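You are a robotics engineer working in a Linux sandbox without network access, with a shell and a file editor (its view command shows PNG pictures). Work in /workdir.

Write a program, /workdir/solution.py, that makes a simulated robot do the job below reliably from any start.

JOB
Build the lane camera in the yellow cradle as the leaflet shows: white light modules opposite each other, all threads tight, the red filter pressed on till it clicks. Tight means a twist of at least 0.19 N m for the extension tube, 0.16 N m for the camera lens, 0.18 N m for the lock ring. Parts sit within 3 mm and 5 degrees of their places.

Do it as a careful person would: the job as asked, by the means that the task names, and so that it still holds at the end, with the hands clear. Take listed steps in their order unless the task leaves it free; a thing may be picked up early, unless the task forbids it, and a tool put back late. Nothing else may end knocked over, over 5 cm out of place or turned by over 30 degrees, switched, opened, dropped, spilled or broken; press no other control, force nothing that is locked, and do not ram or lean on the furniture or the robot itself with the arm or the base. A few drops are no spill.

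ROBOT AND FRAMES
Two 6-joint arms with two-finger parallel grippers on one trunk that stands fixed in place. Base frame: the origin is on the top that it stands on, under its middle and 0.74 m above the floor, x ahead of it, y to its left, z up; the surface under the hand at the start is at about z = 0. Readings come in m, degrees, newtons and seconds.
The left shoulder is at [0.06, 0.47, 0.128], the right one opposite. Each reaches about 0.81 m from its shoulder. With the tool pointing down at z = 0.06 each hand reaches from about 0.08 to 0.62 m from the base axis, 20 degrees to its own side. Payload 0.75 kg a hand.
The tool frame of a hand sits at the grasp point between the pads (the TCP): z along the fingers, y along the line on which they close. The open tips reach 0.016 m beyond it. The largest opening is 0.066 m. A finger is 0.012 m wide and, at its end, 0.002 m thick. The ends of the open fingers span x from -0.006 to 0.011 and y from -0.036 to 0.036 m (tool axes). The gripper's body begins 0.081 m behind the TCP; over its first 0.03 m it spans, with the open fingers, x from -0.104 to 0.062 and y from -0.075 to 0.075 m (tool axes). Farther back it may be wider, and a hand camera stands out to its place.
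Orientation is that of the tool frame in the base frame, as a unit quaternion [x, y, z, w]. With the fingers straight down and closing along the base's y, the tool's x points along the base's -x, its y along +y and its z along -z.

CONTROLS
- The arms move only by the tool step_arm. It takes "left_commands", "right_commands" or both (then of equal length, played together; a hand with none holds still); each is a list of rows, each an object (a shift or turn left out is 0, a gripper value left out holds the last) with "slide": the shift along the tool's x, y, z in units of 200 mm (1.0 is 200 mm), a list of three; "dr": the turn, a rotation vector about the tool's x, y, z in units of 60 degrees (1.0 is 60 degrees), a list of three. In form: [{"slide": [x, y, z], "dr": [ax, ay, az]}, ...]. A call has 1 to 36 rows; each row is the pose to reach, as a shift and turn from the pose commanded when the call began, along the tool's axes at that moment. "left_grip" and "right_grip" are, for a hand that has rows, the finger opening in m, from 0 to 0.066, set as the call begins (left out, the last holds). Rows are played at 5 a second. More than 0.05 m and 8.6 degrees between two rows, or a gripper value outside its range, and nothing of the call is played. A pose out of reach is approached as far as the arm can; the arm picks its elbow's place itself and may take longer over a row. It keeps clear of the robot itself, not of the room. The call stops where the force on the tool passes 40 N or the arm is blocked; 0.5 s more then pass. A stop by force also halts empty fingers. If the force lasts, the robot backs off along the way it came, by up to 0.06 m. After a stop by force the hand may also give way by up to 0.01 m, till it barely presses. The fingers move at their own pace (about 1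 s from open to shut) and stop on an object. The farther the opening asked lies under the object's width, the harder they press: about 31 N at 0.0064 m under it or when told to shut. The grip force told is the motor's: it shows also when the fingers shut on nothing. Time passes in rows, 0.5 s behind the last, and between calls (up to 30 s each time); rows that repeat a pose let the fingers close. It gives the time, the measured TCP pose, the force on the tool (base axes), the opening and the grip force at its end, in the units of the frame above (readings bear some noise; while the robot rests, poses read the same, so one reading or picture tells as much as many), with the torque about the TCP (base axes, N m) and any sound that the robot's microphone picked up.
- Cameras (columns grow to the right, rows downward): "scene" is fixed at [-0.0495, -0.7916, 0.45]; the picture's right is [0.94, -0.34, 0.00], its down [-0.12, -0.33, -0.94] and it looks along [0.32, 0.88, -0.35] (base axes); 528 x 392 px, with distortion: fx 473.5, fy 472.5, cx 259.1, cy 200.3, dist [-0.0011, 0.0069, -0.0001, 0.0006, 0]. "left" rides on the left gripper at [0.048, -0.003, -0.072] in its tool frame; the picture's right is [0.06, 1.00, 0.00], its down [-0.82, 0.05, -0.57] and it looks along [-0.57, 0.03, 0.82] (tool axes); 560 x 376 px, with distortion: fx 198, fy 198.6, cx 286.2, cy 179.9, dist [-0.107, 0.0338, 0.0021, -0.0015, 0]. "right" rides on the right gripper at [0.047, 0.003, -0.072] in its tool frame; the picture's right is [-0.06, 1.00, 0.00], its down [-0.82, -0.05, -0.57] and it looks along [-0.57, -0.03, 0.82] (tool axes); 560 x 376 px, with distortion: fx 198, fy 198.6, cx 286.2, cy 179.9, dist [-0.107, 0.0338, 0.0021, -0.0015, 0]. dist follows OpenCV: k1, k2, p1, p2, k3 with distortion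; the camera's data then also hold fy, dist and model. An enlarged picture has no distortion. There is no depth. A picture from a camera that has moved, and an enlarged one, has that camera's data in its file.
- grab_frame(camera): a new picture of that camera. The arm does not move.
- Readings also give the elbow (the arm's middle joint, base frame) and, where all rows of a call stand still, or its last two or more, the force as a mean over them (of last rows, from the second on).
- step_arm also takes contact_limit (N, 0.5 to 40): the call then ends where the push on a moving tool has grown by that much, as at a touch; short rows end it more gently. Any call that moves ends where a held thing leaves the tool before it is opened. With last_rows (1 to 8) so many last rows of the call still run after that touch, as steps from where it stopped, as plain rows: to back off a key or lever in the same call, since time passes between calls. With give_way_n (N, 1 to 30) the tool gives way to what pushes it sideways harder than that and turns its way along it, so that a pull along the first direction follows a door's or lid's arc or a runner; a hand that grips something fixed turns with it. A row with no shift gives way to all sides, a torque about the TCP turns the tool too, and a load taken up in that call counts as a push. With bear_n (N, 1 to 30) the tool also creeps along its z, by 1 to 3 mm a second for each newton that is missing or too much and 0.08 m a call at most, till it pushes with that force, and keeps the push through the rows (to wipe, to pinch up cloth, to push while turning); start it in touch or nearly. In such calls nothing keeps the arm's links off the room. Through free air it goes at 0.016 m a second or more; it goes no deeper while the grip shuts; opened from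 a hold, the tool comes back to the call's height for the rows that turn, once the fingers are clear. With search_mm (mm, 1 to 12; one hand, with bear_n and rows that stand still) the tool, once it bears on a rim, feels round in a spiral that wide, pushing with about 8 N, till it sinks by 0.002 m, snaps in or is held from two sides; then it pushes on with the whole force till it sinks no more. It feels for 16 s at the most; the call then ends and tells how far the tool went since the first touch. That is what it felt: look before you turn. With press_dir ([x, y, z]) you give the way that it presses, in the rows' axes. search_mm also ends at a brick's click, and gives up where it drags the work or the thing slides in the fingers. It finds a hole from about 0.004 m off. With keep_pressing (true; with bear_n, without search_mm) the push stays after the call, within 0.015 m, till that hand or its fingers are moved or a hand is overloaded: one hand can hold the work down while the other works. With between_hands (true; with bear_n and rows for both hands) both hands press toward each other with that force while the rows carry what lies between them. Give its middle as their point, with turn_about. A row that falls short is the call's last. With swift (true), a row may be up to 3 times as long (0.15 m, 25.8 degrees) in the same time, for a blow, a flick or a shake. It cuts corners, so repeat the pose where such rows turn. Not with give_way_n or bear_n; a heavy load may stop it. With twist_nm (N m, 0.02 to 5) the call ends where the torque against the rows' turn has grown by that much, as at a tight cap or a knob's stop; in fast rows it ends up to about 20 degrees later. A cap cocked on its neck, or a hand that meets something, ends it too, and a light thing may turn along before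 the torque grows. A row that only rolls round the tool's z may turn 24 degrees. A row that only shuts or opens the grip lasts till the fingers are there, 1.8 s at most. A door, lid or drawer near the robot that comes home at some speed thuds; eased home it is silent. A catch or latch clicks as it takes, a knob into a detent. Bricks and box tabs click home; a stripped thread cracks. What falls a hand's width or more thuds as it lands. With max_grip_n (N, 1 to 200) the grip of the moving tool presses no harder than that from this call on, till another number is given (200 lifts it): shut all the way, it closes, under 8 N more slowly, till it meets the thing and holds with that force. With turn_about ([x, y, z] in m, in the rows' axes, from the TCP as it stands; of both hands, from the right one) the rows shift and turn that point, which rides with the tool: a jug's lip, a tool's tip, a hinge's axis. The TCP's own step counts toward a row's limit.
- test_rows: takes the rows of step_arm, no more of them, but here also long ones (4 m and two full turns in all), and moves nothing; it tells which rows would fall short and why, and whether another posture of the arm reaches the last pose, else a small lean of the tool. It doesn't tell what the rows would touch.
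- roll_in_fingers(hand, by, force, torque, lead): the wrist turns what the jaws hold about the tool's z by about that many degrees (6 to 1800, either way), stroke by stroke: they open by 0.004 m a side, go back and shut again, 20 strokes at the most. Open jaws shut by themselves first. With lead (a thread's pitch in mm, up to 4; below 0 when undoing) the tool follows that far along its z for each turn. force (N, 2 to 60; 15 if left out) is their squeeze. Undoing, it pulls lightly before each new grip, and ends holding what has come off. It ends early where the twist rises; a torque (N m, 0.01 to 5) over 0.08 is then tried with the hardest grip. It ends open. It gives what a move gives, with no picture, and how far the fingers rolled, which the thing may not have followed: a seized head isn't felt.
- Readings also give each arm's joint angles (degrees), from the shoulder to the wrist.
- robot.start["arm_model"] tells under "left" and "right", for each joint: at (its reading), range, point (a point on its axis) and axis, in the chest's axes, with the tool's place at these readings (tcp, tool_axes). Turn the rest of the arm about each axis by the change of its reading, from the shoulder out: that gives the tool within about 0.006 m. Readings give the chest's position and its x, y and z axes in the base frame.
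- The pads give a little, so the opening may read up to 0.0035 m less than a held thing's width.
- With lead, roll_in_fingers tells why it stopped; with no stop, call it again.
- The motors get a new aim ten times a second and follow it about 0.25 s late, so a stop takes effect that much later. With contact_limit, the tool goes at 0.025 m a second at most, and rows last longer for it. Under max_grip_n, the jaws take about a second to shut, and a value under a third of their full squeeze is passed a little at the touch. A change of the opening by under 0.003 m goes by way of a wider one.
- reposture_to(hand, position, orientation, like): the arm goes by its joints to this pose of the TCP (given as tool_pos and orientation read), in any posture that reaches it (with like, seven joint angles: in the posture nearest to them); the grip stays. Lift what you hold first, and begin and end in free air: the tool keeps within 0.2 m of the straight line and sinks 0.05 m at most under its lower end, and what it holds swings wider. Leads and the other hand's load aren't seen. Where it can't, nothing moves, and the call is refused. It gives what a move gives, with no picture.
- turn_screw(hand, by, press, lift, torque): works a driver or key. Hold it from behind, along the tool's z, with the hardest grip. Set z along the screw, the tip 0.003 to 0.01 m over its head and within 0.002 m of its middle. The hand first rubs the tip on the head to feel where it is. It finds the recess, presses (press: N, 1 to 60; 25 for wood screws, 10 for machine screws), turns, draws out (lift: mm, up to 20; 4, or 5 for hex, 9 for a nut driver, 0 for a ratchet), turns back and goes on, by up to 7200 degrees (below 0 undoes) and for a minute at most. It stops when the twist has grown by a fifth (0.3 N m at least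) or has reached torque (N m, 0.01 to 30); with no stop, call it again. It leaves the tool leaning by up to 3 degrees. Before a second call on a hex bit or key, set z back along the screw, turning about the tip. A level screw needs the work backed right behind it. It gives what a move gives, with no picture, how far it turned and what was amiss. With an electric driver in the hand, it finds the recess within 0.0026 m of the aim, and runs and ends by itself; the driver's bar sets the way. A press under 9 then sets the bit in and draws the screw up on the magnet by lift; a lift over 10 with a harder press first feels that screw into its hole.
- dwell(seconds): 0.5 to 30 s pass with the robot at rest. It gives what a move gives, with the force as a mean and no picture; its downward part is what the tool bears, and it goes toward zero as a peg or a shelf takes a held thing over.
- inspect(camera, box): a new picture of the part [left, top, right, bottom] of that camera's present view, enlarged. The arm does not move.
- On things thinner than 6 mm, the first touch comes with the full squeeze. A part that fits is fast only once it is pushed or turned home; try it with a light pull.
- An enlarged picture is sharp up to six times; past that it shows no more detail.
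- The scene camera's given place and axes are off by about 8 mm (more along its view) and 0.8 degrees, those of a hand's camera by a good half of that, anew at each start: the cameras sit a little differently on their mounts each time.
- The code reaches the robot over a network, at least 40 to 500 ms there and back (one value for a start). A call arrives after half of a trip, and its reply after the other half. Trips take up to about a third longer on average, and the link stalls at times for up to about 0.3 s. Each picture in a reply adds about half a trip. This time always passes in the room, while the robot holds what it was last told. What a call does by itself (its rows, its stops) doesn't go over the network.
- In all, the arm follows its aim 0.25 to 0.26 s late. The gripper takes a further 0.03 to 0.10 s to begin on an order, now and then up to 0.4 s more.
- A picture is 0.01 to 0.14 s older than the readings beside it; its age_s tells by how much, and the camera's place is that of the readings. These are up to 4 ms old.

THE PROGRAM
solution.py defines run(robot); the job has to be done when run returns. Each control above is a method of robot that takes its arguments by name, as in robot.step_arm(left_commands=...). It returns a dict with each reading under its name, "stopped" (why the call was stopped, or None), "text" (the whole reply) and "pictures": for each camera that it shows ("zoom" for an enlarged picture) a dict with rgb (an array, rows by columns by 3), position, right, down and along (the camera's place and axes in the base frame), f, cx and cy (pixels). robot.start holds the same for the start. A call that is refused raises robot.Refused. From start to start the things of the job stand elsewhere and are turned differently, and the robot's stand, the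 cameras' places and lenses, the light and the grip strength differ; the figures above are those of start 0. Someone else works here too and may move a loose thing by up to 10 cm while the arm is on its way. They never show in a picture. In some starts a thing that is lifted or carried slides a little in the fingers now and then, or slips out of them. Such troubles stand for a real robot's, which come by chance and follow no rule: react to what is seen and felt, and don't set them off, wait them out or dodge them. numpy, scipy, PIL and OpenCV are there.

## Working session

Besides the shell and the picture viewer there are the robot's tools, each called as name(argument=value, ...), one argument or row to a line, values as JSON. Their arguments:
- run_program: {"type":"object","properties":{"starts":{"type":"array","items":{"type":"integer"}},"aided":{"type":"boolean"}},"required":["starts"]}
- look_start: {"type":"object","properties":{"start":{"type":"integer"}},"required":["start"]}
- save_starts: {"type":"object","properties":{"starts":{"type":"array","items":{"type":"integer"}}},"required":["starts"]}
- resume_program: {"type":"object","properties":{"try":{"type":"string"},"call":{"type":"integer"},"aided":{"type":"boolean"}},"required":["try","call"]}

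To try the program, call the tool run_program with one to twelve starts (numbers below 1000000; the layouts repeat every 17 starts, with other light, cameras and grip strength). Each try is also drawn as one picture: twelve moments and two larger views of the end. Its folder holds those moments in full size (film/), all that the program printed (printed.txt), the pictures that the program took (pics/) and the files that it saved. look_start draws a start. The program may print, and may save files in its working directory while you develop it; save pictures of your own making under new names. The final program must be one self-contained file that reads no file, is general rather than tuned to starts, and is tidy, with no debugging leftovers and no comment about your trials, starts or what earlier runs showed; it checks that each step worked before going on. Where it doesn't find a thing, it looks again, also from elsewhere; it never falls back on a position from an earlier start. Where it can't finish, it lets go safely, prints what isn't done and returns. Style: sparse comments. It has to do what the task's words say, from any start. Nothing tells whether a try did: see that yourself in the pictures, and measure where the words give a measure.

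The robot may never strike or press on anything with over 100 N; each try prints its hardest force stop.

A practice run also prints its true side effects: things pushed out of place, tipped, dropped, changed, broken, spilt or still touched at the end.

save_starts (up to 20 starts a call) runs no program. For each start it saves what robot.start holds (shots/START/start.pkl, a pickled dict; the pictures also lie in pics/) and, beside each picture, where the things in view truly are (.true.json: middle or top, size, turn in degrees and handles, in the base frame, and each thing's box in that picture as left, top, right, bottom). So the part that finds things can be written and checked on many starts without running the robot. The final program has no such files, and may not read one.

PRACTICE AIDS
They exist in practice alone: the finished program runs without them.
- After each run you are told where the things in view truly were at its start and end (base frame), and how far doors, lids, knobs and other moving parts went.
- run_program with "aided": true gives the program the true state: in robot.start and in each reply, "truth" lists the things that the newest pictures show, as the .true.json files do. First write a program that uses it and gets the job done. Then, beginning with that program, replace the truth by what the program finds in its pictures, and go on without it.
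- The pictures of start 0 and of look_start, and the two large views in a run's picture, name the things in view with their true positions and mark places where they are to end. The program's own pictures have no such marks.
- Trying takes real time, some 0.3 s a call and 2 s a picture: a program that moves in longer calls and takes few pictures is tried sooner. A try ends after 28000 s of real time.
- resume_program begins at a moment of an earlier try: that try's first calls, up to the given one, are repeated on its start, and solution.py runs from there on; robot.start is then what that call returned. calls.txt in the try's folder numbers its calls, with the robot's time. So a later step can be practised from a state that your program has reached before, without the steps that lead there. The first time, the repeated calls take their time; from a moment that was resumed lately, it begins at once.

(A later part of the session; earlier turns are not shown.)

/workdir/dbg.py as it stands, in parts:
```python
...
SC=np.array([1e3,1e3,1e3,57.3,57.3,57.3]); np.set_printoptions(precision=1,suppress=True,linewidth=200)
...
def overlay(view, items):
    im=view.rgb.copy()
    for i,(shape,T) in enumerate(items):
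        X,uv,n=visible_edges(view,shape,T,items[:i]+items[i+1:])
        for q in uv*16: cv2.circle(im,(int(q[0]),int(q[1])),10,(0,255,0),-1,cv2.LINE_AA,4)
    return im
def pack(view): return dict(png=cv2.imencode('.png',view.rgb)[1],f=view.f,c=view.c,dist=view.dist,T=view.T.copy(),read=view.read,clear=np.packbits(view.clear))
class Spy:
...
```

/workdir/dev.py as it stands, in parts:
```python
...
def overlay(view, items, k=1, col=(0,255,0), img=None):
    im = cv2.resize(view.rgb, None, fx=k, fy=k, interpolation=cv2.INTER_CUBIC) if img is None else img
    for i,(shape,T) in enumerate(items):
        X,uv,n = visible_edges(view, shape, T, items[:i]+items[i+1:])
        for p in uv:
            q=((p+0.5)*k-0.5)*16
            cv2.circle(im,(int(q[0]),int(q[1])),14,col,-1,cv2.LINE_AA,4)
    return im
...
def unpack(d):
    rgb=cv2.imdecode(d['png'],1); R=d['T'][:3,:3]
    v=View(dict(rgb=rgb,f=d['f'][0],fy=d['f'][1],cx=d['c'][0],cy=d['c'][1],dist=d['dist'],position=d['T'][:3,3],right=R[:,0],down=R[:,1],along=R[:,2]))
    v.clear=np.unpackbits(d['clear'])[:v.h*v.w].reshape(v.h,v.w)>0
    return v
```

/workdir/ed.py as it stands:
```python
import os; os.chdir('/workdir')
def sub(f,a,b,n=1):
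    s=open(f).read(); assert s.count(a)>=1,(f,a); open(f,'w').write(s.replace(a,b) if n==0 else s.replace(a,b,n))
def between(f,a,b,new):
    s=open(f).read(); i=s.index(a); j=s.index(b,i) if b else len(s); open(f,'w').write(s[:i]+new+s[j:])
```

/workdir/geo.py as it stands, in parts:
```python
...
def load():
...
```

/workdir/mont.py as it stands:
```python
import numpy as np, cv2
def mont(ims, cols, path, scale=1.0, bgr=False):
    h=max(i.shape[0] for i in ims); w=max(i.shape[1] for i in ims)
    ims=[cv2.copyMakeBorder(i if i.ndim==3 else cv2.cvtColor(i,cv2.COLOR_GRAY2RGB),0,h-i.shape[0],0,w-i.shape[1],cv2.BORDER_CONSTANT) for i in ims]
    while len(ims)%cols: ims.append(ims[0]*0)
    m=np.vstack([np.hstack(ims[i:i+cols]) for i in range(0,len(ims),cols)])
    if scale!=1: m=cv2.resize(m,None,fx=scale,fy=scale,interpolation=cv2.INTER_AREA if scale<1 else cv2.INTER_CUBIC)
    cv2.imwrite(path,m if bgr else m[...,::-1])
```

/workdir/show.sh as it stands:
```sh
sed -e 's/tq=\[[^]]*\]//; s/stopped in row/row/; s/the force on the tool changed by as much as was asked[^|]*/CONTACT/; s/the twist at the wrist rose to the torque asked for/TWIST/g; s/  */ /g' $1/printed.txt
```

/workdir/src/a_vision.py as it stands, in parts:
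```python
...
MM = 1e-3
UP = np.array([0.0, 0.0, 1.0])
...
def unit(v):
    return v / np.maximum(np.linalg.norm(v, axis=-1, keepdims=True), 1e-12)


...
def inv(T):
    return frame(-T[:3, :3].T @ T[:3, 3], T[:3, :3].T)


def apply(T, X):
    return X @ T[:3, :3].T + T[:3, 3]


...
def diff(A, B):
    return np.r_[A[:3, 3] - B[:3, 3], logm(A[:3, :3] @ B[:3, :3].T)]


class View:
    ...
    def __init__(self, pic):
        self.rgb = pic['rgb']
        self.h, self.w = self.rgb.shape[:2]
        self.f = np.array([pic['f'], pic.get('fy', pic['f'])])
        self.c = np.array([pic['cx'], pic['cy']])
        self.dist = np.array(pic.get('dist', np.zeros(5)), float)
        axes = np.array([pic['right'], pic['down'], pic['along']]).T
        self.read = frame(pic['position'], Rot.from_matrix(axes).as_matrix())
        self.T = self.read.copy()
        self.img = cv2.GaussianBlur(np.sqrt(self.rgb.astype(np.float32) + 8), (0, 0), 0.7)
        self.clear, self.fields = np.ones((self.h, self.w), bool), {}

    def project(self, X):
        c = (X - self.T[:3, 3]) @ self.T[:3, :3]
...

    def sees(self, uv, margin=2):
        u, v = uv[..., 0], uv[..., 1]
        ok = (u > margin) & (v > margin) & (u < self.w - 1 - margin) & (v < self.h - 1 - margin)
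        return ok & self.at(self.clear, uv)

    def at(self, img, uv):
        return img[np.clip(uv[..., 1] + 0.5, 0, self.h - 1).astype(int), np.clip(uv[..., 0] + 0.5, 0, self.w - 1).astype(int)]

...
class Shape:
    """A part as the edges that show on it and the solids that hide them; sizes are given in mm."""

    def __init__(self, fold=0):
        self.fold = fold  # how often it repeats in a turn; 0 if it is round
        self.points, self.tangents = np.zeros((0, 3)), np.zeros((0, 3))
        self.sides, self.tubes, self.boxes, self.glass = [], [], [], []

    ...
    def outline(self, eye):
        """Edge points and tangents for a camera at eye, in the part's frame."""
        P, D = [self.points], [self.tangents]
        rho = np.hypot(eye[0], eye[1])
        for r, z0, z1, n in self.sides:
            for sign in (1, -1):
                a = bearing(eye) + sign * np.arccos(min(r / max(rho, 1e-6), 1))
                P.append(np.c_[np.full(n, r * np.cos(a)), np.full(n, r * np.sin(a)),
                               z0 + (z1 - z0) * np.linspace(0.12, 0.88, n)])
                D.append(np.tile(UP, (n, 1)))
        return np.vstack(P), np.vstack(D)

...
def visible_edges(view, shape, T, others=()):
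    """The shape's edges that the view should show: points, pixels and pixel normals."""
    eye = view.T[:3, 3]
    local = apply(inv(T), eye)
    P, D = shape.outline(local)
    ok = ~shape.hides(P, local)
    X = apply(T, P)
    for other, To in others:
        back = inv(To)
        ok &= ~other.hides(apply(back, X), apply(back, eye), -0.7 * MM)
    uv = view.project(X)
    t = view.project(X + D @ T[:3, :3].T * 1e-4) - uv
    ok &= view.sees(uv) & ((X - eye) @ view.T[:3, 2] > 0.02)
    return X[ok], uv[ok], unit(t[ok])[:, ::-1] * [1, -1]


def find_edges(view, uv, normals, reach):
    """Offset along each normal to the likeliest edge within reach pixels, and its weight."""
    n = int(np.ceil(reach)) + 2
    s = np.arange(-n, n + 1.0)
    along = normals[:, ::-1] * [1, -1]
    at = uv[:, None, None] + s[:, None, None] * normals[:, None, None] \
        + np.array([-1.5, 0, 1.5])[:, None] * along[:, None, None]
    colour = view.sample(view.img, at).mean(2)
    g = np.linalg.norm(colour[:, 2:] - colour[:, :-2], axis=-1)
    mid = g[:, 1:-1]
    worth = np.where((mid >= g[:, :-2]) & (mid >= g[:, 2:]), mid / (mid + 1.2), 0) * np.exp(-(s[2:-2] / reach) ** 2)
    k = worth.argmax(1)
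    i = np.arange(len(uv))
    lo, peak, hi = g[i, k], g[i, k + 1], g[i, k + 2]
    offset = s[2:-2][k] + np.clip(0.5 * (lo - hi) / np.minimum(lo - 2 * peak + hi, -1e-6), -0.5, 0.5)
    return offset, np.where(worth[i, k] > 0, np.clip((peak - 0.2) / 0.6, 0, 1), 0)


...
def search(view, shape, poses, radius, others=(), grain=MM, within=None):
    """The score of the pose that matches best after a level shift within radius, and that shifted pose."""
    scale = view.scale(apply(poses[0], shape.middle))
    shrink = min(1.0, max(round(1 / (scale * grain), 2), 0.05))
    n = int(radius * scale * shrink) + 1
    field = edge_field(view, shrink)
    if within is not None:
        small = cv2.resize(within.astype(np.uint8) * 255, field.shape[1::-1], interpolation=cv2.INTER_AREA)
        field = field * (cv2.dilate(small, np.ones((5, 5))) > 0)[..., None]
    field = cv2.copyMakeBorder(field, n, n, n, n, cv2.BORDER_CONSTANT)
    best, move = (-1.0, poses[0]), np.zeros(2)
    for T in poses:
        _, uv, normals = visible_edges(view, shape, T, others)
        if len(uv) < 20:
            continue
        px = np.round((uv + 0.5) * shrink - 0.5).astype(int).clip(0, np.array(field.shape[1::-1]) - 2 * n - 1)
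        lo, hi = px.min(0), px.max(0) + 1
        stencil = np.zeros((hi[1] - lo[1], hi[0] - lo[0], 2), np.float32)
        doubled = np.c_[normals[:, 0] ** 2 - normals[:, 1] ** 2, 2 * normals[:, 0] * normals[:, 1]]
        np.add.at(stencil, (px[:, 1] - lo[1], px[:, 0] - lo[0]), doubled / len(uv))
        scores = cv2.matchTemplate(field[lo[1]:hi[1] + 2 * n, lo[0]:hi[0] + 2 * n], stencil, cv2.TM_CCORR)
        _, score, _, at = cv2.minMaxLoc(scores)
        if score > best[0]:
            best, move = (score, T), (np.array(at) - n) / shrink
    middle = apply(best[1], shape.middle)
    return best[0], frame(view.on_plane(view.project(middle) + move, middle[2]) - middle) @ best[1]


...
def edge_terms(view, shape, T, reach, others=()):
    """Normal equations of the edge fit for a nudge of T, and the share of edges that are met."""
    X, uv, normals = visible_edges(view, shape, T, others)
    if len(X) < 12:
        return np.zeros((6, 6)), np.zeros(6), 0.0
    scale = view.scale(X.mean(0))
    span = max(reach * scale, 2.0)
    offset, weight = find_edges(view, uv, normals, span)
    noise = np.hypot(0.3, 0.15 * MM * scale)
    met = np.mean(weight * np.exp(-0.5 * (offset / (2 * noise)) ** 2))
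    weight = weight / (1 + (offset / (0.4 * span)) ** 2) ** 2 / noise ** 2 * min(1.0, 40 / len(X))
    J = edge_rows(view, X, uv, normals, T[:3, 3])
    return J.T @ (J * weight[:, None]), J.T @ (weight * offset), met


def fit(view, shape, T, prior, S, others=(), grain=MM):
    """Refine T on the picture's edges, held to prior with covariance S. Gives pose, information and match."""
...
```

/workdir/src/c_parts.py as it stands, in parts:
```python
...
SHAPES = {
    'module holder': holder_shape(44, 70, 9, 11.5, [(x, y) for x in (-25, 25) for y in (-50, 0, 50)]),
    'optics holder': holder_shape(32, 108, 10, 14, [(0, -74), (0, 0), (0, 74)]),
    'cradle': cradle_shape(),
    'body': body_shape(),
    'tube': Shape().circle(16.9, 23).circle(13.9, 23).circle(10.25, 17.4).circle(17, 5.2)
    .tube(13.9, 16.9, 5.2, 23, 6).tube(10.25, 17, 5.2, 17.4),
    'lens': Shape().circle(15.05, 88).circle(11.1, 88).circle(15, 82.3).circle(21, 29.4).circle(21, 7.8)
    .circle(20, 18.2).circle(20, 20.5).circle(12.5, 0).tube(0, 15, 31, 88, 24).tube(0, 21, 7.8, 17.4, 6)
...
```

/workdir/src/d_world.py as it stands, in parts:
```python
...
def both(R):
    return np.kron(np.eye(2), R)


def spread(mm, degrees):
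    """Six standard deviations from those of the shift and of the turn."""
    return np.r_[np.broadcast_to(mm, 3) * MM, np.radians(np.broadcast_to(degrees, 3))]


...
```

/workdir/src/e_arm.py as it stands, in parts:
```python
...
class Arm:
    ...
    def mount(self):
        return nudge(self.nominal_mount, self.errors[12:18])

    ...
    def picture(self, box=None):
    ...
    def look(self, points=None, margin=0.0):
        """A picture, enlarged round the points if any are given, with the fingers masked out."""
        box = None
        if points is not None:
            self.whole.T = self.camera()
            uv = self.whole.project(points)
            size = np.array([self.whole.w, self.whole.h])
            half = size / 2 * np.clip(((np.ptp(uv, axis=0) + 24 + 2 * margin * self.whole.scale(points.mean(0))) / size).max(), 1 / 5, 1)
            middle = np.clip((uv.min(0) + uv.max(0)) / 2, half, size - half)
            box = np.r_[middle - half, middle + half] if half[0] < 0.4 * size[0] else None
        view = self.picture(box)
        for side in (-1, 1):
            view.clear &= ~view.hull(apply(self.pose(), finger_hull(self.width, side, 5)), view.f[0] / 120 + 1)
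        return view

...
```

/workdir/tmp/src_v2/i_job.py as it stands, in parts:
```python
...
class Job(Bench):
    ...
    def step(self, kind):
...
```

```bash
cd /workdir && grep -v "settle\|  id \|misfit" runs/018_start16/log.txt | cut -c1-190 | sed 's/{.max_grip_n.: 200, //; s/stopped in row/row/; s/the force on the tool changed by as much//; s/the torque grew by the amount asked//' | awk '/FIT_PART tube/,0' | grep -v "max_grip_n.: 15\|twist_nm.: 0.08} .*  $" | head -125
```

```text
t=179 c111 FIT_PART tube
t=179 c111 PICK tube[191.7  41.9   0.2] left cost0.1 yaw285 pitch0
  look 49 l tube 0.81 [ 0.1 -1.   0.1  0.1  0. ]  TRUE [0.189, 0.041] z0.0 yaw107 tilt0
  look 50 l tube 0.00 [0. 0. 0. 0. 0.]  TRUE [0.132, -0.027] z0.0 yaw110 tilt0
  look 51 l tube 0.00 [0. 0. 0. 0. 0.]  TRUE [0.132, -0.027] z0.0 yaw110 tilt0
!!!! pick Retry('the extension tube is not where it was')
t=185 c117 SEEK tube[191.8  40.9   0.3]
  look 52 l cradle 0.70; body 0.64 
t=190 c121 FIT_PART tube
t=190 c121 PICK tube[135.1 -26.8   0. ] left cost0.1 yaw300 pitch0
  look 54 l tube 0.64 [ 0.9  0.5 -0.1 -0.   0.1]  TRUE [0.132, -0.027] z0.0 yaw110 tilt0
  look 55 l tube 0.78 [-0.4 -0.6  0.2  0.1  0. ]  TRUE [0.132, -0.027] z0.0 yaw110 tilt0
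  look 56 l tube 0.82 [-0.  -0.   0.1  0.1  0. ]  TRUE [0.132, -0.027] z0.0 yaw110 tilt0
    c130 t=202 'left_grip': 0.0} F=[0.6, -0.9, 6.8] Tz=-0.03 w=0.0324 g=32.4 j6=22.6  
  look 57 l tube 0.84 [ 0.8  0.1 -0.4  0.1  0.8]  TRUE [0.131, -0.023] z0.01 yaw110 tilt1
t=204 c132 INSERT left  
  look 58 l cradle 0.84; body 0.68; tube 0.71 
  look 59 l tube 0.87 [-0.1 -0.  -0.1  0.1 -0.2]; body 0.66 [-0.1 -0.   0.   0.   0. ]; cradle 0.84  TRUE [0.309, 0.032] z0.084 yaw109 tilt1
  look 60 l tube 0.84 [-0.1 -0.   0.1  0.  -0.2]; body 0.68 [ 0. -0. -0.  0. -0.]; cradle 0.83  TRUE [0.31, 0.026] z0.074 yaw109 tilt2
  look 61 l tube 0.85 [-0.  0.  0. -0. -0.]; body 0.66 [-0. -0.  0.  0. -0.]; cradle 0.84  TRUE [0.31, 0.03] z0.065 yaw109 tilt2
    c146 t=223 {'contact_limit': 5} F=[-0.7, 2.1, -3.2] Tz=0.05 w=0.0324 g=32.7 j6=1.3 row 7 (left hand):  
  look 62 l tube 0.64 [ 1.1 -0.2  1.  -0.8  2.8]; body 0.49 [-0.   0.1  0.  -0.  -0. ]; cradle 0.83  TRUE [0.309, 0.031] z0.058 yaw109 tilt1
  look 63 l tube 0.65 [-0.4 -0.   0.1 -0.1 -0.8]; body 0.54 [-0.1  0.1  0.  -0.  -0. ]; cradle 0.88  TRUE [0.309, 0.032] z0.064 yaw109 tilt3
  look 64 l tube 0.63 [-0.1  0.1 -0.2 -0.   0.2]; body 0.56 [ 0.1  0.   0.  -0.  -0. ]; cradle 0.87  TRUE [0.311, 0.03] z0.058 yaw108 tilt2
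    c154 t=232 {'contact_limit': 5} F=[1.0, -0.1, 0.4] Tz=0.0 w=0.0324 g=32.0 j6=0.3 row 6 (left hand):  
  look 65 l tube 0.83 [ 0.1  0.1 -0.6  0.6  1.3]; body 0.59 [0. 0. 0. 0. 0.]; cradle 0.80  TRUE [0.31, 0.03] z0.058 yaw108 tilt1
t=232 c155 SCREW left tube[313.3  32.   58.4] 
  look 66 l tube 0.85 [-0.3  0.1 -0.1  0.  -0.2]; body 0.60 [ 0. -0.  0.  0. -0.]; cradle 0.79  TRUE [0.31, 0.03] z0.058 yaw108 tilt0
    c185 t=311 {'twist_nm': 0.08} F=[-0.1, 1.0, -2.6] Tz=-0.18 w=0.0327 g=15.6 j6=99.1 row 5 (left hand): ; the 
    c189 t=317 'left_grip': 0.0} F=[0.3, 0.6, 4.1] Tz=0.07 w=0.0329 g=33.4 j6=100.8  
    c190 t=320 {'twist_nm': 0.2565} F=[1.1, -1.6, 2.8] Tz=-0.01 w=0.0329 g=33.2 j6=90.1 row 8 (left hand): ; the 
    c192 t=323 'left_grip': 0.0} F=[-0.7, 0.7, -0.2] Tz=0.0 w=0.0329 g=32.6 j6=90.1  
    c193 t=324 {'twist_nm': 0.2565} F=[0.2, -1.1, 2.9] Tz=-0.05 w=0.0329 g=33.1 j6=88.8 row 4 (left hand): ; the 
TURNED 1071.8107063983134
t=325 c194 CONFIRM left tube[313.   32.1  58.3] 
  look 67 l tube 0.71 [ 0.5 -0.1  0.   0.   0.5]; body 0.78 [ 0.1 -0.1 -0.  -0.   0. ]; cradle 0.90  TRUE [0.31, 0.03] z0.055 yaw115 tilt0
t=327 c196 FIT_PART lens
t=327 c196 RELOCATE lens[411.9 311.   23.4] 
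t=327 c196 PICK lens[411.9 311.   23.4] left cost0.5 yaw8 pitch20
  look 68 l lens 0.68 [-1.6 -0.3  0.8 -0.   0.1]  TRUE [0.45, 0.313] z-0.014 yaw102 tilt96
  look 69 l lens 0.72 [ 0.5  0.2 -0.1 -0.   0.1]  TRUE [0.45, 0.313] z-0.014 yaw102 tilt96
  look 70 l lens 0.71 [0.3 0.2 0.2 0.  0.2]  TRUE [0.45, 0.313] z-0.014 yaw102 tilt96
    c205 t=344 'left_grip': 0.0} F=[-0.3, 0.5, 5.4] Tz=0.01 w=0.0405 g=32.7 j6=52.0  
  look 71 l lens 0.81 [ 0.4 -0.1 -2.4 -0.   1.3]  TRUE [0.447, 0.315] z0.001 yaw102 tilt96
t=345 c207 SET_DOWN left   
  look 72 l cradle 0.78; lens 0.70 
  look 73 l lens 0.73 [ 0.6  0.   1.5 -0.  -1.3]; cradle 0.80  TRUE [0.156, 0.092] z0.01 yaw29 tilt88
    c212 t=355 {'contact_limit': 5} F=[1.2, -3.1, 1.8] Tz=-0.02 w=0.0405 g=32.0 j6=41.2 row 6 (left hand):  
  look 74 l lens 0.33 [0. 0. 0. 0. 0.]  TRUE [0.152, 0.087] z-0.014 yaw33 tilt96
  look 75 l lens 0.47 [ 0.5 -5.4 -3.1  1.8  1. ]; cradle 0.77  TRUE [0.152, 0.087] z-0.014 yaw33 tilt96
t=358 c216 RELOCATE lens[132.9 122.2  18.4] 
t=358 c216 PICK lens[132.9 122.2  18.4] left cost1.0 yaw-59 pitch-40
  look 76 l lens 0.62 [0.5 3.1 3.7 0.8 0.5]  TRUE [0.152, 0.087] z-0.014 yaw33 tilt96
  look 77 l lens 0.64 [0.2 0.1 0.3 0.4 0.3]  TRUE [0.152, 0.087] z-0.014 yaw33 tilt96
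  look 78 l lens 0.63 [0.2 0.2 0.1 0.1 0.4]  TRUE [0.152, 0.087] z-0.014 yaw33 tilt96
    c228 t=376 'left_grip': 0.0} F=[-0.6, 0.6, 4.2] Tz=-0.03 w=0.0405 g=32.8 j6=11.6  
  look 79 l lens 0.64 [ 0.1 -0.  -0.1 -0.1  0.5]  TRUE [0.152, 0.09] z-0.001 yaw34 tilt97
t=377 c230 SET_DOWN left  
  look 80 l lens 0.72 
  look 81 l lens 0.70 [-0.2  0.   0.3 -0.  -0.1]  TRUE [0.142, 0.103] z0.024 yaw-154 tilt3
    c235 t=388 {'contact_limit': 5} F=[0.1, -1.2, -0.1] Tz=0.02 w=0.0405 g=32.5 j6=-150.9 row 5 (left hand):  
  look 82 l lens 0.86 [ 1.5 -0.5 -0.   0.3 -1. ]  TRUE [0.144, 0.103] z0.0 yaw-154 tilt0
t=392 c238 PICK lens[146.6 104.1   0.9] left cost0.1 yaw285 pitch0
  look 83 l lens 0.79 [-0.3 -1.5  0.8 -0.4  0.3]  TRUE [0.144, 0.103] z0.0 yaw-154 tilt0
  look 84 l lens 0.87 [-0.2  0.2  0.1  0.1  0.2]  TRUE [0.144, 0.103] z0.0 yaw-154 tilt0
  look 85 l lens 0.74 [ 0.5 -1.   0.4 -0.1 -0.1]  TRUE [0.144, 0.103] z0.0 yaw-154 tilt0
    c250 t=413 'left_grip': 0.0} F=[0.7, -1.9, 6.4] Tz=-0.01 w=0.0405 g=33.1 j6=1.7  
  look 86 l lens 0.70 [ 0.7 -0.   0.5 -0.   0.6]  TRUE [0.143, 0.105] z0.015 yaw-154 tilt1
t=414 c252 INSERT left  
  look 87 l cradle 0.84; lens 0.74; body 0.74; tube 0.75 
  look 88 l lens 0.61 [-1.5 -0.  -2.  -0.1 -3.1]; tube 0.74 [-0.  -0.1  0.  -0.   0. ]; cradle 0.85; body 0.72  TRUE [0.312, 0.034] z0.107 yaw-139 tilt1
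  look 89 l lens 0.52 [-3.4  0.1 -0.9 -0.  -5.9]; tube 0.49 [-0.1  0.1  0.   0.  -0. ]; cradle 0.94; body 0.77  TRUE [0.309, 0.025] z0.083 yaw-139 tilt2
  look 90 l lens 0.52 [-0.  0.  0.  0.  0.]; tube 0.00 [ 0.  0.  0.  0. -0.]; cradle 0.95; body 0.66  TRUE [0.312, 0.028] z0.075 yaw-139 tilt8
    c264 t=433 {'contact_limit': 5} F=[2.4, -3.3, 5.4] Tz=-0.01 w=0.0405 g=32.5 j6=0.7 row 6 (left hand):  
  look 91 l lens 0.66 [-2.1  0.  -1.9  0.1 -4.9]; tube 0.00 [ 0.  0.  0.  0. -0.]; cradle 0.96; body 0.68  TRUE [0.311, 0.028] z0.075 yaw-139 tilt7
  look 92 l lens 0.76 [ 0.3  0.1 -1.  -0.2 -1. ]; tube 0.00 [ 0.  0.  0.  0. -0.]; cradle 0.95; body 0.60  TRUE [0.31, 0.03] z0.075 yaw-139 tilt7
  look 93 l lens 0.75 [ 0.2  0.  -0.7 -0.  -0. ]; tube 0.00 [-0.1  0.1  0.  -0.  -0. ]; cradle 0.87; body 0.69  TRUE [0.312, 0.026] z0.072 yaw-139 tilt12
    c276 t=449 {'contact_limit': 5} F=[1.9, -3.5, 6.4] Tz=0.03 w=0.0405 g=33.2 j6=0.4 row 7 (left hand):  
  look 94 l lens 0.80 [ 3.1 -0.   0.  -0.2 -1.9]; tube 0.00 [ 0. -0.  0. -0. -0.]; cradle 0.93  TRUE [0.311, 0.028] z0.073 yaw-139 tilt11
  look 95 l lens 0.66 [1.7 0.2 3.4 0.7 4.7]; tube 0.00 [-0. -0. -0. -0.  0.]; cradle 0.94  TRUE [0.311, 0.028] z0.073 yaw-139 tilt11
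  look 96 l lens 0.67 [ 0.1  0.1 -0.  -0.1  0.4]; tube 0.00 [-0.1  0.1  0.  -0.  -0. ]; cradle 0.94; body 0.90  TRUE [0.313, 0.025] z0.074 yaw-139 tilt10
    c283 t=457 {'contact_limit': 5} F=[-0.9, 1.1, -1.4] Tz=0.01 w=0.0405 g=33.2 j6=0.5 row 4 (left hand):  
  look 97 l lens 0.64 [-5.5  0.  -1.5 -0.3 -3.2]; tube 0.00 [-0.  0.  0.  0.  0.]; cradle 0.93; body 0.54  TRUE [0.313, 0.026] z0.075 yaw-139 tilt10
  look 98 l lens 0.58 [-1.3  0.1 -0.5 -0.3 -2.6]; tube 0.00 [-0.  0.  0.  0.  0.]; cradle 0.94; body 0.61  TRUE [0.313, 0.027] z0.077 yaw-139 tilt10
  look 99 l lens 0.58 [ 0.   0.  -0.  -0.1 -0. ]; tube 0.00 [-0.  0. -0. -0. -0.]; cradle 0.88  TRUE [0.311, 0.028] z0.072 yaw-140 tilt15
    c291 t=467 {'contact_limit': 5} F=[3.1, -5.2, 8.0] Tz=0.01 w=0.0405 g=33.2 j6=0.4 row 6 (left hand):  
  look 100 l lens 0.52 [ 4.2  0.1  0.5  2.4 -1.5]; tube 0.00 [-0.  0. -0. -0. -0.]; cradle 0.90  TRUE [0.311, 0.028] z0.072 yaw-139 tilt15
  look 101 l lens 0.60 [3.7 0.5 2.  1.1 7.3]; tube 0.00 [-0.  0. -0.  0. -0.]; cradle 0.90  TRUE [0.311, 0.028] z0.072 yaw-139 tilt15
  look 102 l lens 0.42 [-0. -0.  0.  0. -0.]; tube 0.00 [-0.1 -0.   0.  -0.  -0. ]; cradle 0.95; body 0.90  TRUE [0.312, 0.023] z0.074 yaw-139 tilt9
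    c303 t=483 {'contact_limit': 5} F=[0.4, -0.8, 0.9] Tz=0.0 w=0.0405 g=32.6 j6=1.3 row 5 (left hand):  
  look 103 l lens 0.79 [-5.1 -0.5 -1.5 -1.4 -4.5]; tube 0.00 [-0.  0.  0.  0. -0.]; cradle 0.95; body 0.56  TRUE [0.31, 0.027] z0.075 yaw-139 tilt2
!!!! insert Retry('the camera lens does not go in')
t=485 c305 PUT_ASIDE left
t=485 c305 SET_DOWN left   
  look 104 l  
  look 105 l lens 0.12 [ 0. -0.  0.  0.  0.]  TRUE [0.137, 0.132] z0.011 yaw-165 tilt85
  look 106 l lens 0.20 [-0. -0.  0.  0.  0.]  TRUE [0.137, 0.132] z0.011 yaw-165 tilt85
    c312 t=495 {'contact_limit': 5} F=[0.5, -0.6, 1.3] Tz=0.02 w=0.0407 g=33.3 j6=2.3 row 4 (left hand):  
  look 107 l lens 0.33 [0. 0. 0. 0. 0.]  TRUE [0.14, 0.132] z-0.01 yaw-160 tilt92
  look 108 l lens 0.34 [0. 0. 0. 0. 0.]  TRUE [0.14, 0.132] z-0.01 yaw-160 tilt92
t=500 c316 SEEK lens[146.7 104.4  10.3]
  look 109 l cradle 0.77 
  look 111 l cradle 0.75 
t=511 c323 FIT_PART lens
t=511 c323 RELOCATE lens[157.3  93.8  22.3] 
t=511 c323 PICK lens[157.3  93.8  22.3] left cost0.0 yaw291 pitch0
  look 113 l lens 0.58 [ 0.  -1.   0.5 -0.9 -0.3]  TRUE [0.14, 0.132] z-0.01 yaw-160 tilt92
  look 114 l lens 0.68 [-0.   0.1  0.1  0.   0. ]  TRUE [0.14, 0.132] z-0.01 yaw-160 tilt92
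  look 115 l lens 0.66 [ 0.3 -0.3 -0.   0.3  0.1]  TRUE [0.14, 0.132] z-0.01 yaw-160 tilt92
    c332 t=532 'left_grip': 0.0} F=[1.8, -0.6, 4.9] Tz=-0.03 w=0.0402 g=33.2 j6=8.4  
  look 116 l lens 0.67 [ 0.3 -0.1  0.5  0.   0.9]; cradle 0.82  TRUE [0.138, 0.136] z0.004 yaw-159 tilt90
t=534 c334 SET_DOWN left   
  look 117 l cradle 0.80; lens 0.66 
  look 118 l lens 0.69 [ 0.4 -0.1 -1.6 -0.  -1.1]; cradle 0.71  TRUE [0.181, 0.101] z0.017 yaw-29 tilt88
    c339 t=543 {'contact_limit': 5} F=[-0.5, -0.8, 1.3] Tz=-0.02 w=0.0402 g=33.2 j6=127.0 row 4 (left hand):  
  look 119 l lens 0.57 [ 9.6 -4.1 -0.7  1.5 -0.9]; cradle 0.77  TRUE [0.184, 0.102] z-0.011 yaw-41 tilt97
t=547 c342 RELOCATE lens[213.  137.2  24.7] 
t=547 c342 PICK lens[213.  137.2  24.7] left cost2.3 yaw52 pitch45
  look 120 l lens 0.66 [-0.4 -0.2  0.5  2.2 -1.7]; cradle 0.88; body 0.35  TRUE [0.184, 0.102] z-0.011 yaw-41 tilt97
  look 121 l lens 0.66 [ 0.2  0.3  0.2  0.6 -1. ]; cradle 0.83; body 0.39  TRUE [0.184, 0.102] z-0.011 yaw-41 tilt97
  look 122 l lens 0.44 [ 0.1  0.  -0.   0.  -0. ]; cradle 0.77  TRUE [0.184, 0.102] z-0.011 yaw-41 tilt97
  look 123 l lens 0.67 [-0.9 -1.1  0.2  1.  -0.6]; cradle 0.79  TRUE [0.184, 0.102] z-0.011 yaw-41 tilt97
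    c353 t=562 'left_grip': 0.0} F=[1.4, -0.1, 2.3] Tz=-0.04 w=0.041 g=33.2 j6=145.9  
  look 124 l lens 0.44 [0. 0. 0. 0. 0.]; cradle 0.84  TRUE [0.183, 0.105] z0.005 yaw-38 tilt92
  look 125 l lens 0.48 [-0.2  0.2  4.5 -0.   5.1]; cradle 0.81  TRUE [0.183, 0.104] z0.006 yaw-38 tilt92
```

```bash
cd /workdir && cat > mv.py <<'E'
import cv2,sys
from mont import mont
d=sys.argv[1]; ims=[]
for a in sys.argv[2:]:
    im=cv2.imread(f'runs/{d}/v{int(a):03d}.jpg'); im=(255*(im/255.)**.7).astype('uint8'); cv2.putText(im,a,(5,20),0,.7,(0,255,255),2); ims.append(im)
mont(ims,2 if len(ims)<5 else 3,'tmp/a.png',1 if len(ims)<5 else .85,bgr=True)
E
python3 mv.py 018_start16 86 87 88 89
```

```text
(no output)
```

View /workdir/tmp/a.png

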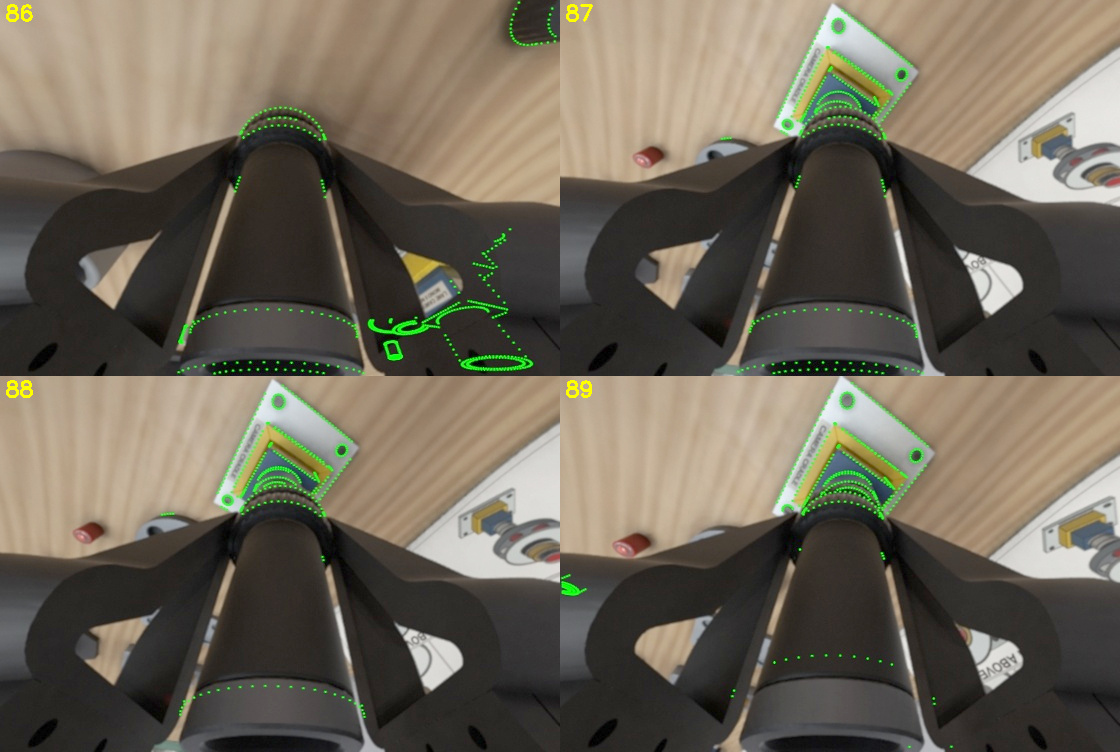

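```bash
cd /workdir && cp -r src tmp/src_v3 && python3 - <<'E'
exec(open('ed.py').read())
f='src/a_vision.py'
sub(f,"        self.clear, self.fields = np.ones((self.h, self.w), bool), {}\n","        self.clear, self.fields = np.ones((self.h, self.w), bool), {}\n        self.tool, self.jaws = np.eye(4), 0.0\n")
sub(f,'''    def sees(self, uv, margin=2):
        u, v = uv[..., 0], uv[..., 1]
        ok = (u > margin) & (v > margin) & (u < self.w - 1 - margin) & (v < self.h - 1 - margin)
        return ok & self.at(self.clear, uv)
''','''    def sees(self, uv, X=None):
        """Which pixels are in the picture and off the fingers; these don't hide points X that lie between them."""
        between = X is not None and np.abs(apply(inv(self.T @ self.tool), X)[:, 1]) < self.jaws / 2 - 3 * MM
        return ((uv > 2) & (uv < [self.w - 3, self.h - 3])).all(-1) & (self.at(self.clear, uv) | between)
''')
sub(f,"ok &= view.sees(uv) & ((X - eye)","ok &= view.sees(uv, X) & ((X - eye)")
sub('src/e_arm.py',"        view = self.picture(box)\n","        view = self.picture(box)\n        view.tool, view.jaws = inv(self.mount()), self.width\n")
sub('dbg.py',"clear=np.packbits(view.clear))","clear=np.packbits(view.clear),tool=view.tool,jaws=view.jaws)")
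E
cat >> dev.py <<'E'
def lview(l):
    v=unpack(l['view']); v.tool=inv(v.T)@l['tool']; v.jaws=l['width']; return v
def looks(d): return [l for l in pickle.load(open(f'runs/{d}/data.pkl','rb'))[1] if l['what']=='look']
E
cat > tmp/al.py <<'E'
exec(open('dev.py').read())
ims=[]
for d,n in (('018_start16',86),('018_start8',None),('018_start5',None),('018_start9',None)):
    l=[l for l in looks(d) if any(k=='lens' and h for _,k,T,h,m in l['items']) and (n is None or l['n']==n)][0]
    T=[T for _,k,T,h,m in l['items'] if k=='lens'][0]; v=lview(l)
    R=l['tool'][:3,:3]; S=both(R)@np.diag(spread((1.5,.3,1.5),(.5,3,.7))**2)@both(R).T
    T2,H,met=fit(v,SHAPES['lens'],T,T,S); print(d,l['n'],met,diff(inv(l['tool'])@T2,inv(l['tool'])@T)*SC,(inv(l['tool'])@T2)[:3,2:].T*[[57.3],[1e3]])
    v.rgb=(255*(v.rgb/255.)**.55).astype('uint8')
    ims.append(overlay(v,[(SHAPES['lens'],T2)],2)[180:,300:820])
mont(ims,2,'tmp/a.png')
E
python3 tmp/al.py
```

```text
018_start16 86 0.6013271782042168 [-0.65 -0.03  0.15 -0.03 -0.37 -0.  ] [[  0.33   0.11 -57.3 ]
 [  0.68  -0.12  24.36]]
018_start8 53 0.7267202524934727 [-0.14  0.15  0.01 -0.13 -0.35  0.  ] [[ -0.33  -0.18 -57.3 ]
 [  0.48   0.08  25.68]]
018_start5 79 0.6374385655225545 [-1.11 -0.    0.31 -0.01 -0.89  0.  ] [[  1.22   0.39 -57.29]
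 [ -1.9   -0.23  25.24]]
018_start9 64 0.5976447990443939 [-0.29 -0.05  0.77 -0.13  0.28 -0.01] [[  2.25  -0.3  -57.26]
 [ -0.06  -0.06  23.07]]
```

View /workdir/tmp/a.png

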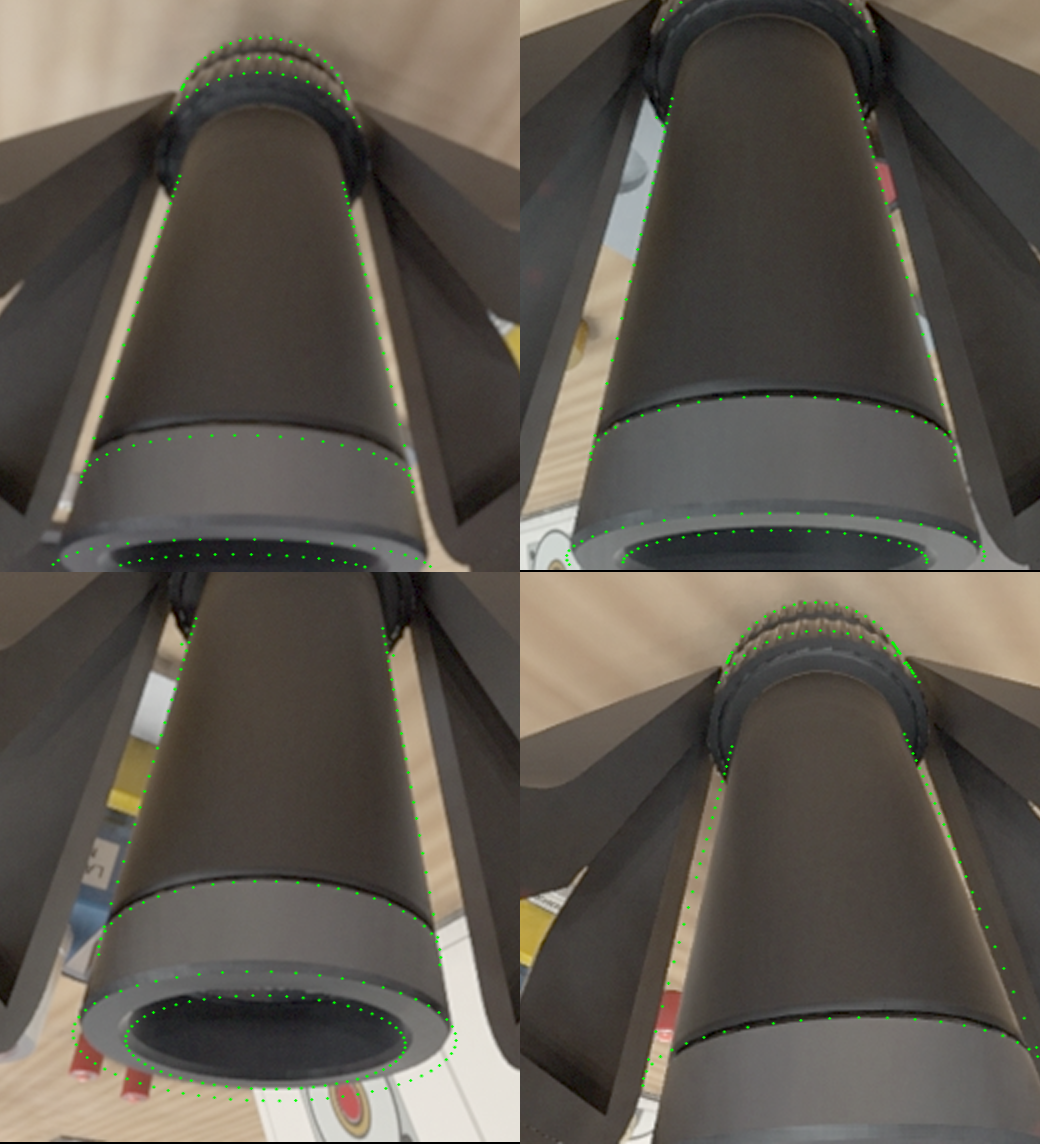

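```bash
cd /workdir && python3 - <<'E'
exec(open('ed.py').read())
f='src/a_vision.py'
sub(f,'''    def __init__(self, fold=0):
        self.fold = fold  # how often it repeats in a turn; 0 if it is round
''','''    def __init__(self, fold=0, dark=False):
        self.fold, self.dark = fold, dark  # fold is how often it repeats in a turn; 0 if it is round
''')
sub(f,"D.append(np.tile(UP, (n, 1)))","D.append(np.tile(sign * UP, (n, 1)))")
sub(f,'''"""The shape's edges that the view should show: points, pixels and pixel normals."""''','''"""The edges that the view should show: points, pixels, pixel normals, and which get lighter along the normal."""''')
sub(f,"    return X[ok], uv[ok], unit(t[ok])[:, ::-1] * [1, -1]","    return X[ok], uv[ok], unit(t[ok])[:, ::-1] * [-1, 1], shape.dark & (np.flatnonzero(ok) >= len(shape.points))")
sub(f,"def find_edges(view, uv, normals, reach):","def find_edges(view, uv, normals, rising, reach):")
sub(f,"    g = np.linalg.norm(colour[:, 2:] - colour[:, :-2], axis=-1)\n","    step = colour[:, 2:] - colour[:, :-2]\n    g = np.linalg.norm(step, axis=-1) * ~(rising[:, None] & (step.sum(-1) < 0))\n")
sub(f,"_, uv, normals = visible_edges(view, shape, T, others)","_, uv, normals, _ = visible_edges(view, shape, T, others)")
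sub(f,"    X, uv, normals = visible_edges(view, shape, T, others)","    X, uv, normals, rising = visible_edges(view, shape, T, others)")
sub(f,"find_edges(view, uv, normals, span)","find_edges(view, uv, normals, rising, span)")
sub('src/c_parts.py',"'lens': Shape().circle","'lens': Shape(dark=True).circle")
sub('dbg.py',"X,uv,n=visible_edges","X,uv,n,_=visible_edges")
sub('dev.py',"X,uv,n = visible_edges","X,uv,n,_ = visible_edges")
E
cat > tmp/al2.py <<'E'
exec(open('dev.py').read())
l=[l for l in looks('018_start8') if l['n']==53][0]; T=[T for _,k,T,h,m in l['items'] if k=='lens'][0]; v=lview(l)
X,uv,n,r=visible_edges(v,SHAPES['lens'],T); c=v.project(apply(T,.06*UP)); print(r.sum(),np.sign(((uv-c)*n)[r][:,0]).mean())
E
python3 tmp/al2.py; cat an11.py
```

```text
52 1.0
exec(open('an_pick.py').read().split("if __name__")[0])
P0=dict(a0=7.,a1=17.,b0=21.,b1=30.,w0=18.5,w1=20.5,rw=20.,R=21.,nose=82.5,rin=11.1,rp=12.5,rt=15.,top=31.,rc=19.8)
def lens(p):
    g=type('g',(),p)
    return Shape().circle(g.rt, 88).circle(g.rin, 88).circle(15, g.nose).circle(g.R, g.b1).circle(g.R, g.a0).circle(g.rw, g.w0).circle(g.rw, g.w1).circle(g.rp, 0) \
      .tube(0, 15, 31, 88, 24).tube(0, g.R, g.a0, g.a1, 6).tube(0, g.R, g.b0, g.b1, 6).tube(0, 12.5, 0, 5.5).tube(0,g.rw,5.5,31)
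D=[]
for r,n,l,v,m,others,flat in cases(['016_start16:16,59,53','016_start3:62,74,59','016_start14:13','016_start4:20,29','016_start6:18']):
    sc,k,rough,T=identify(v,m,l['outline'],l['S'],others,flat)
    if k=='lens': D.append([v,T])
S=np.diag(spread(10,8)**2)
def score(p,keep=False):
    sh=lens(p); out=[]
    for d in D:
        T=d[1]
        for reach in ([1.5,1,1,.7,.7,.5] if keep else [.6,.5,.5]):
            H,g,met=edge_terms(d[0],sh,T,reach*MM); T=nudge(T,np.linalg.solve(H+np.linalg.inv(S),g))
        out.append(met)
        if keep: d[1]=T
    return np.array(out)
p=dict(P0); print(score(p,True))
for it in range(3):
    for k in p:
        if k in('top','rc'): continue
        vals=p[k]+np.array([-1,-.5,0,.5,1])*(1,.6,.3)[it]; s=[score({**p,k:x}).mean() for x in vals]; p[k]=vals[np.argmax(s)]
    print({k:round(float(x),1) for k,x in p.items()},score(p,True))
sh=lens(p); mont([overlay(v,[(sh,T)]) for v,T in D],4,'tmp/a.png',.85)
for v,T in D: print(T[:3,2],apply(T,44*MM*UP)*1e3)
```

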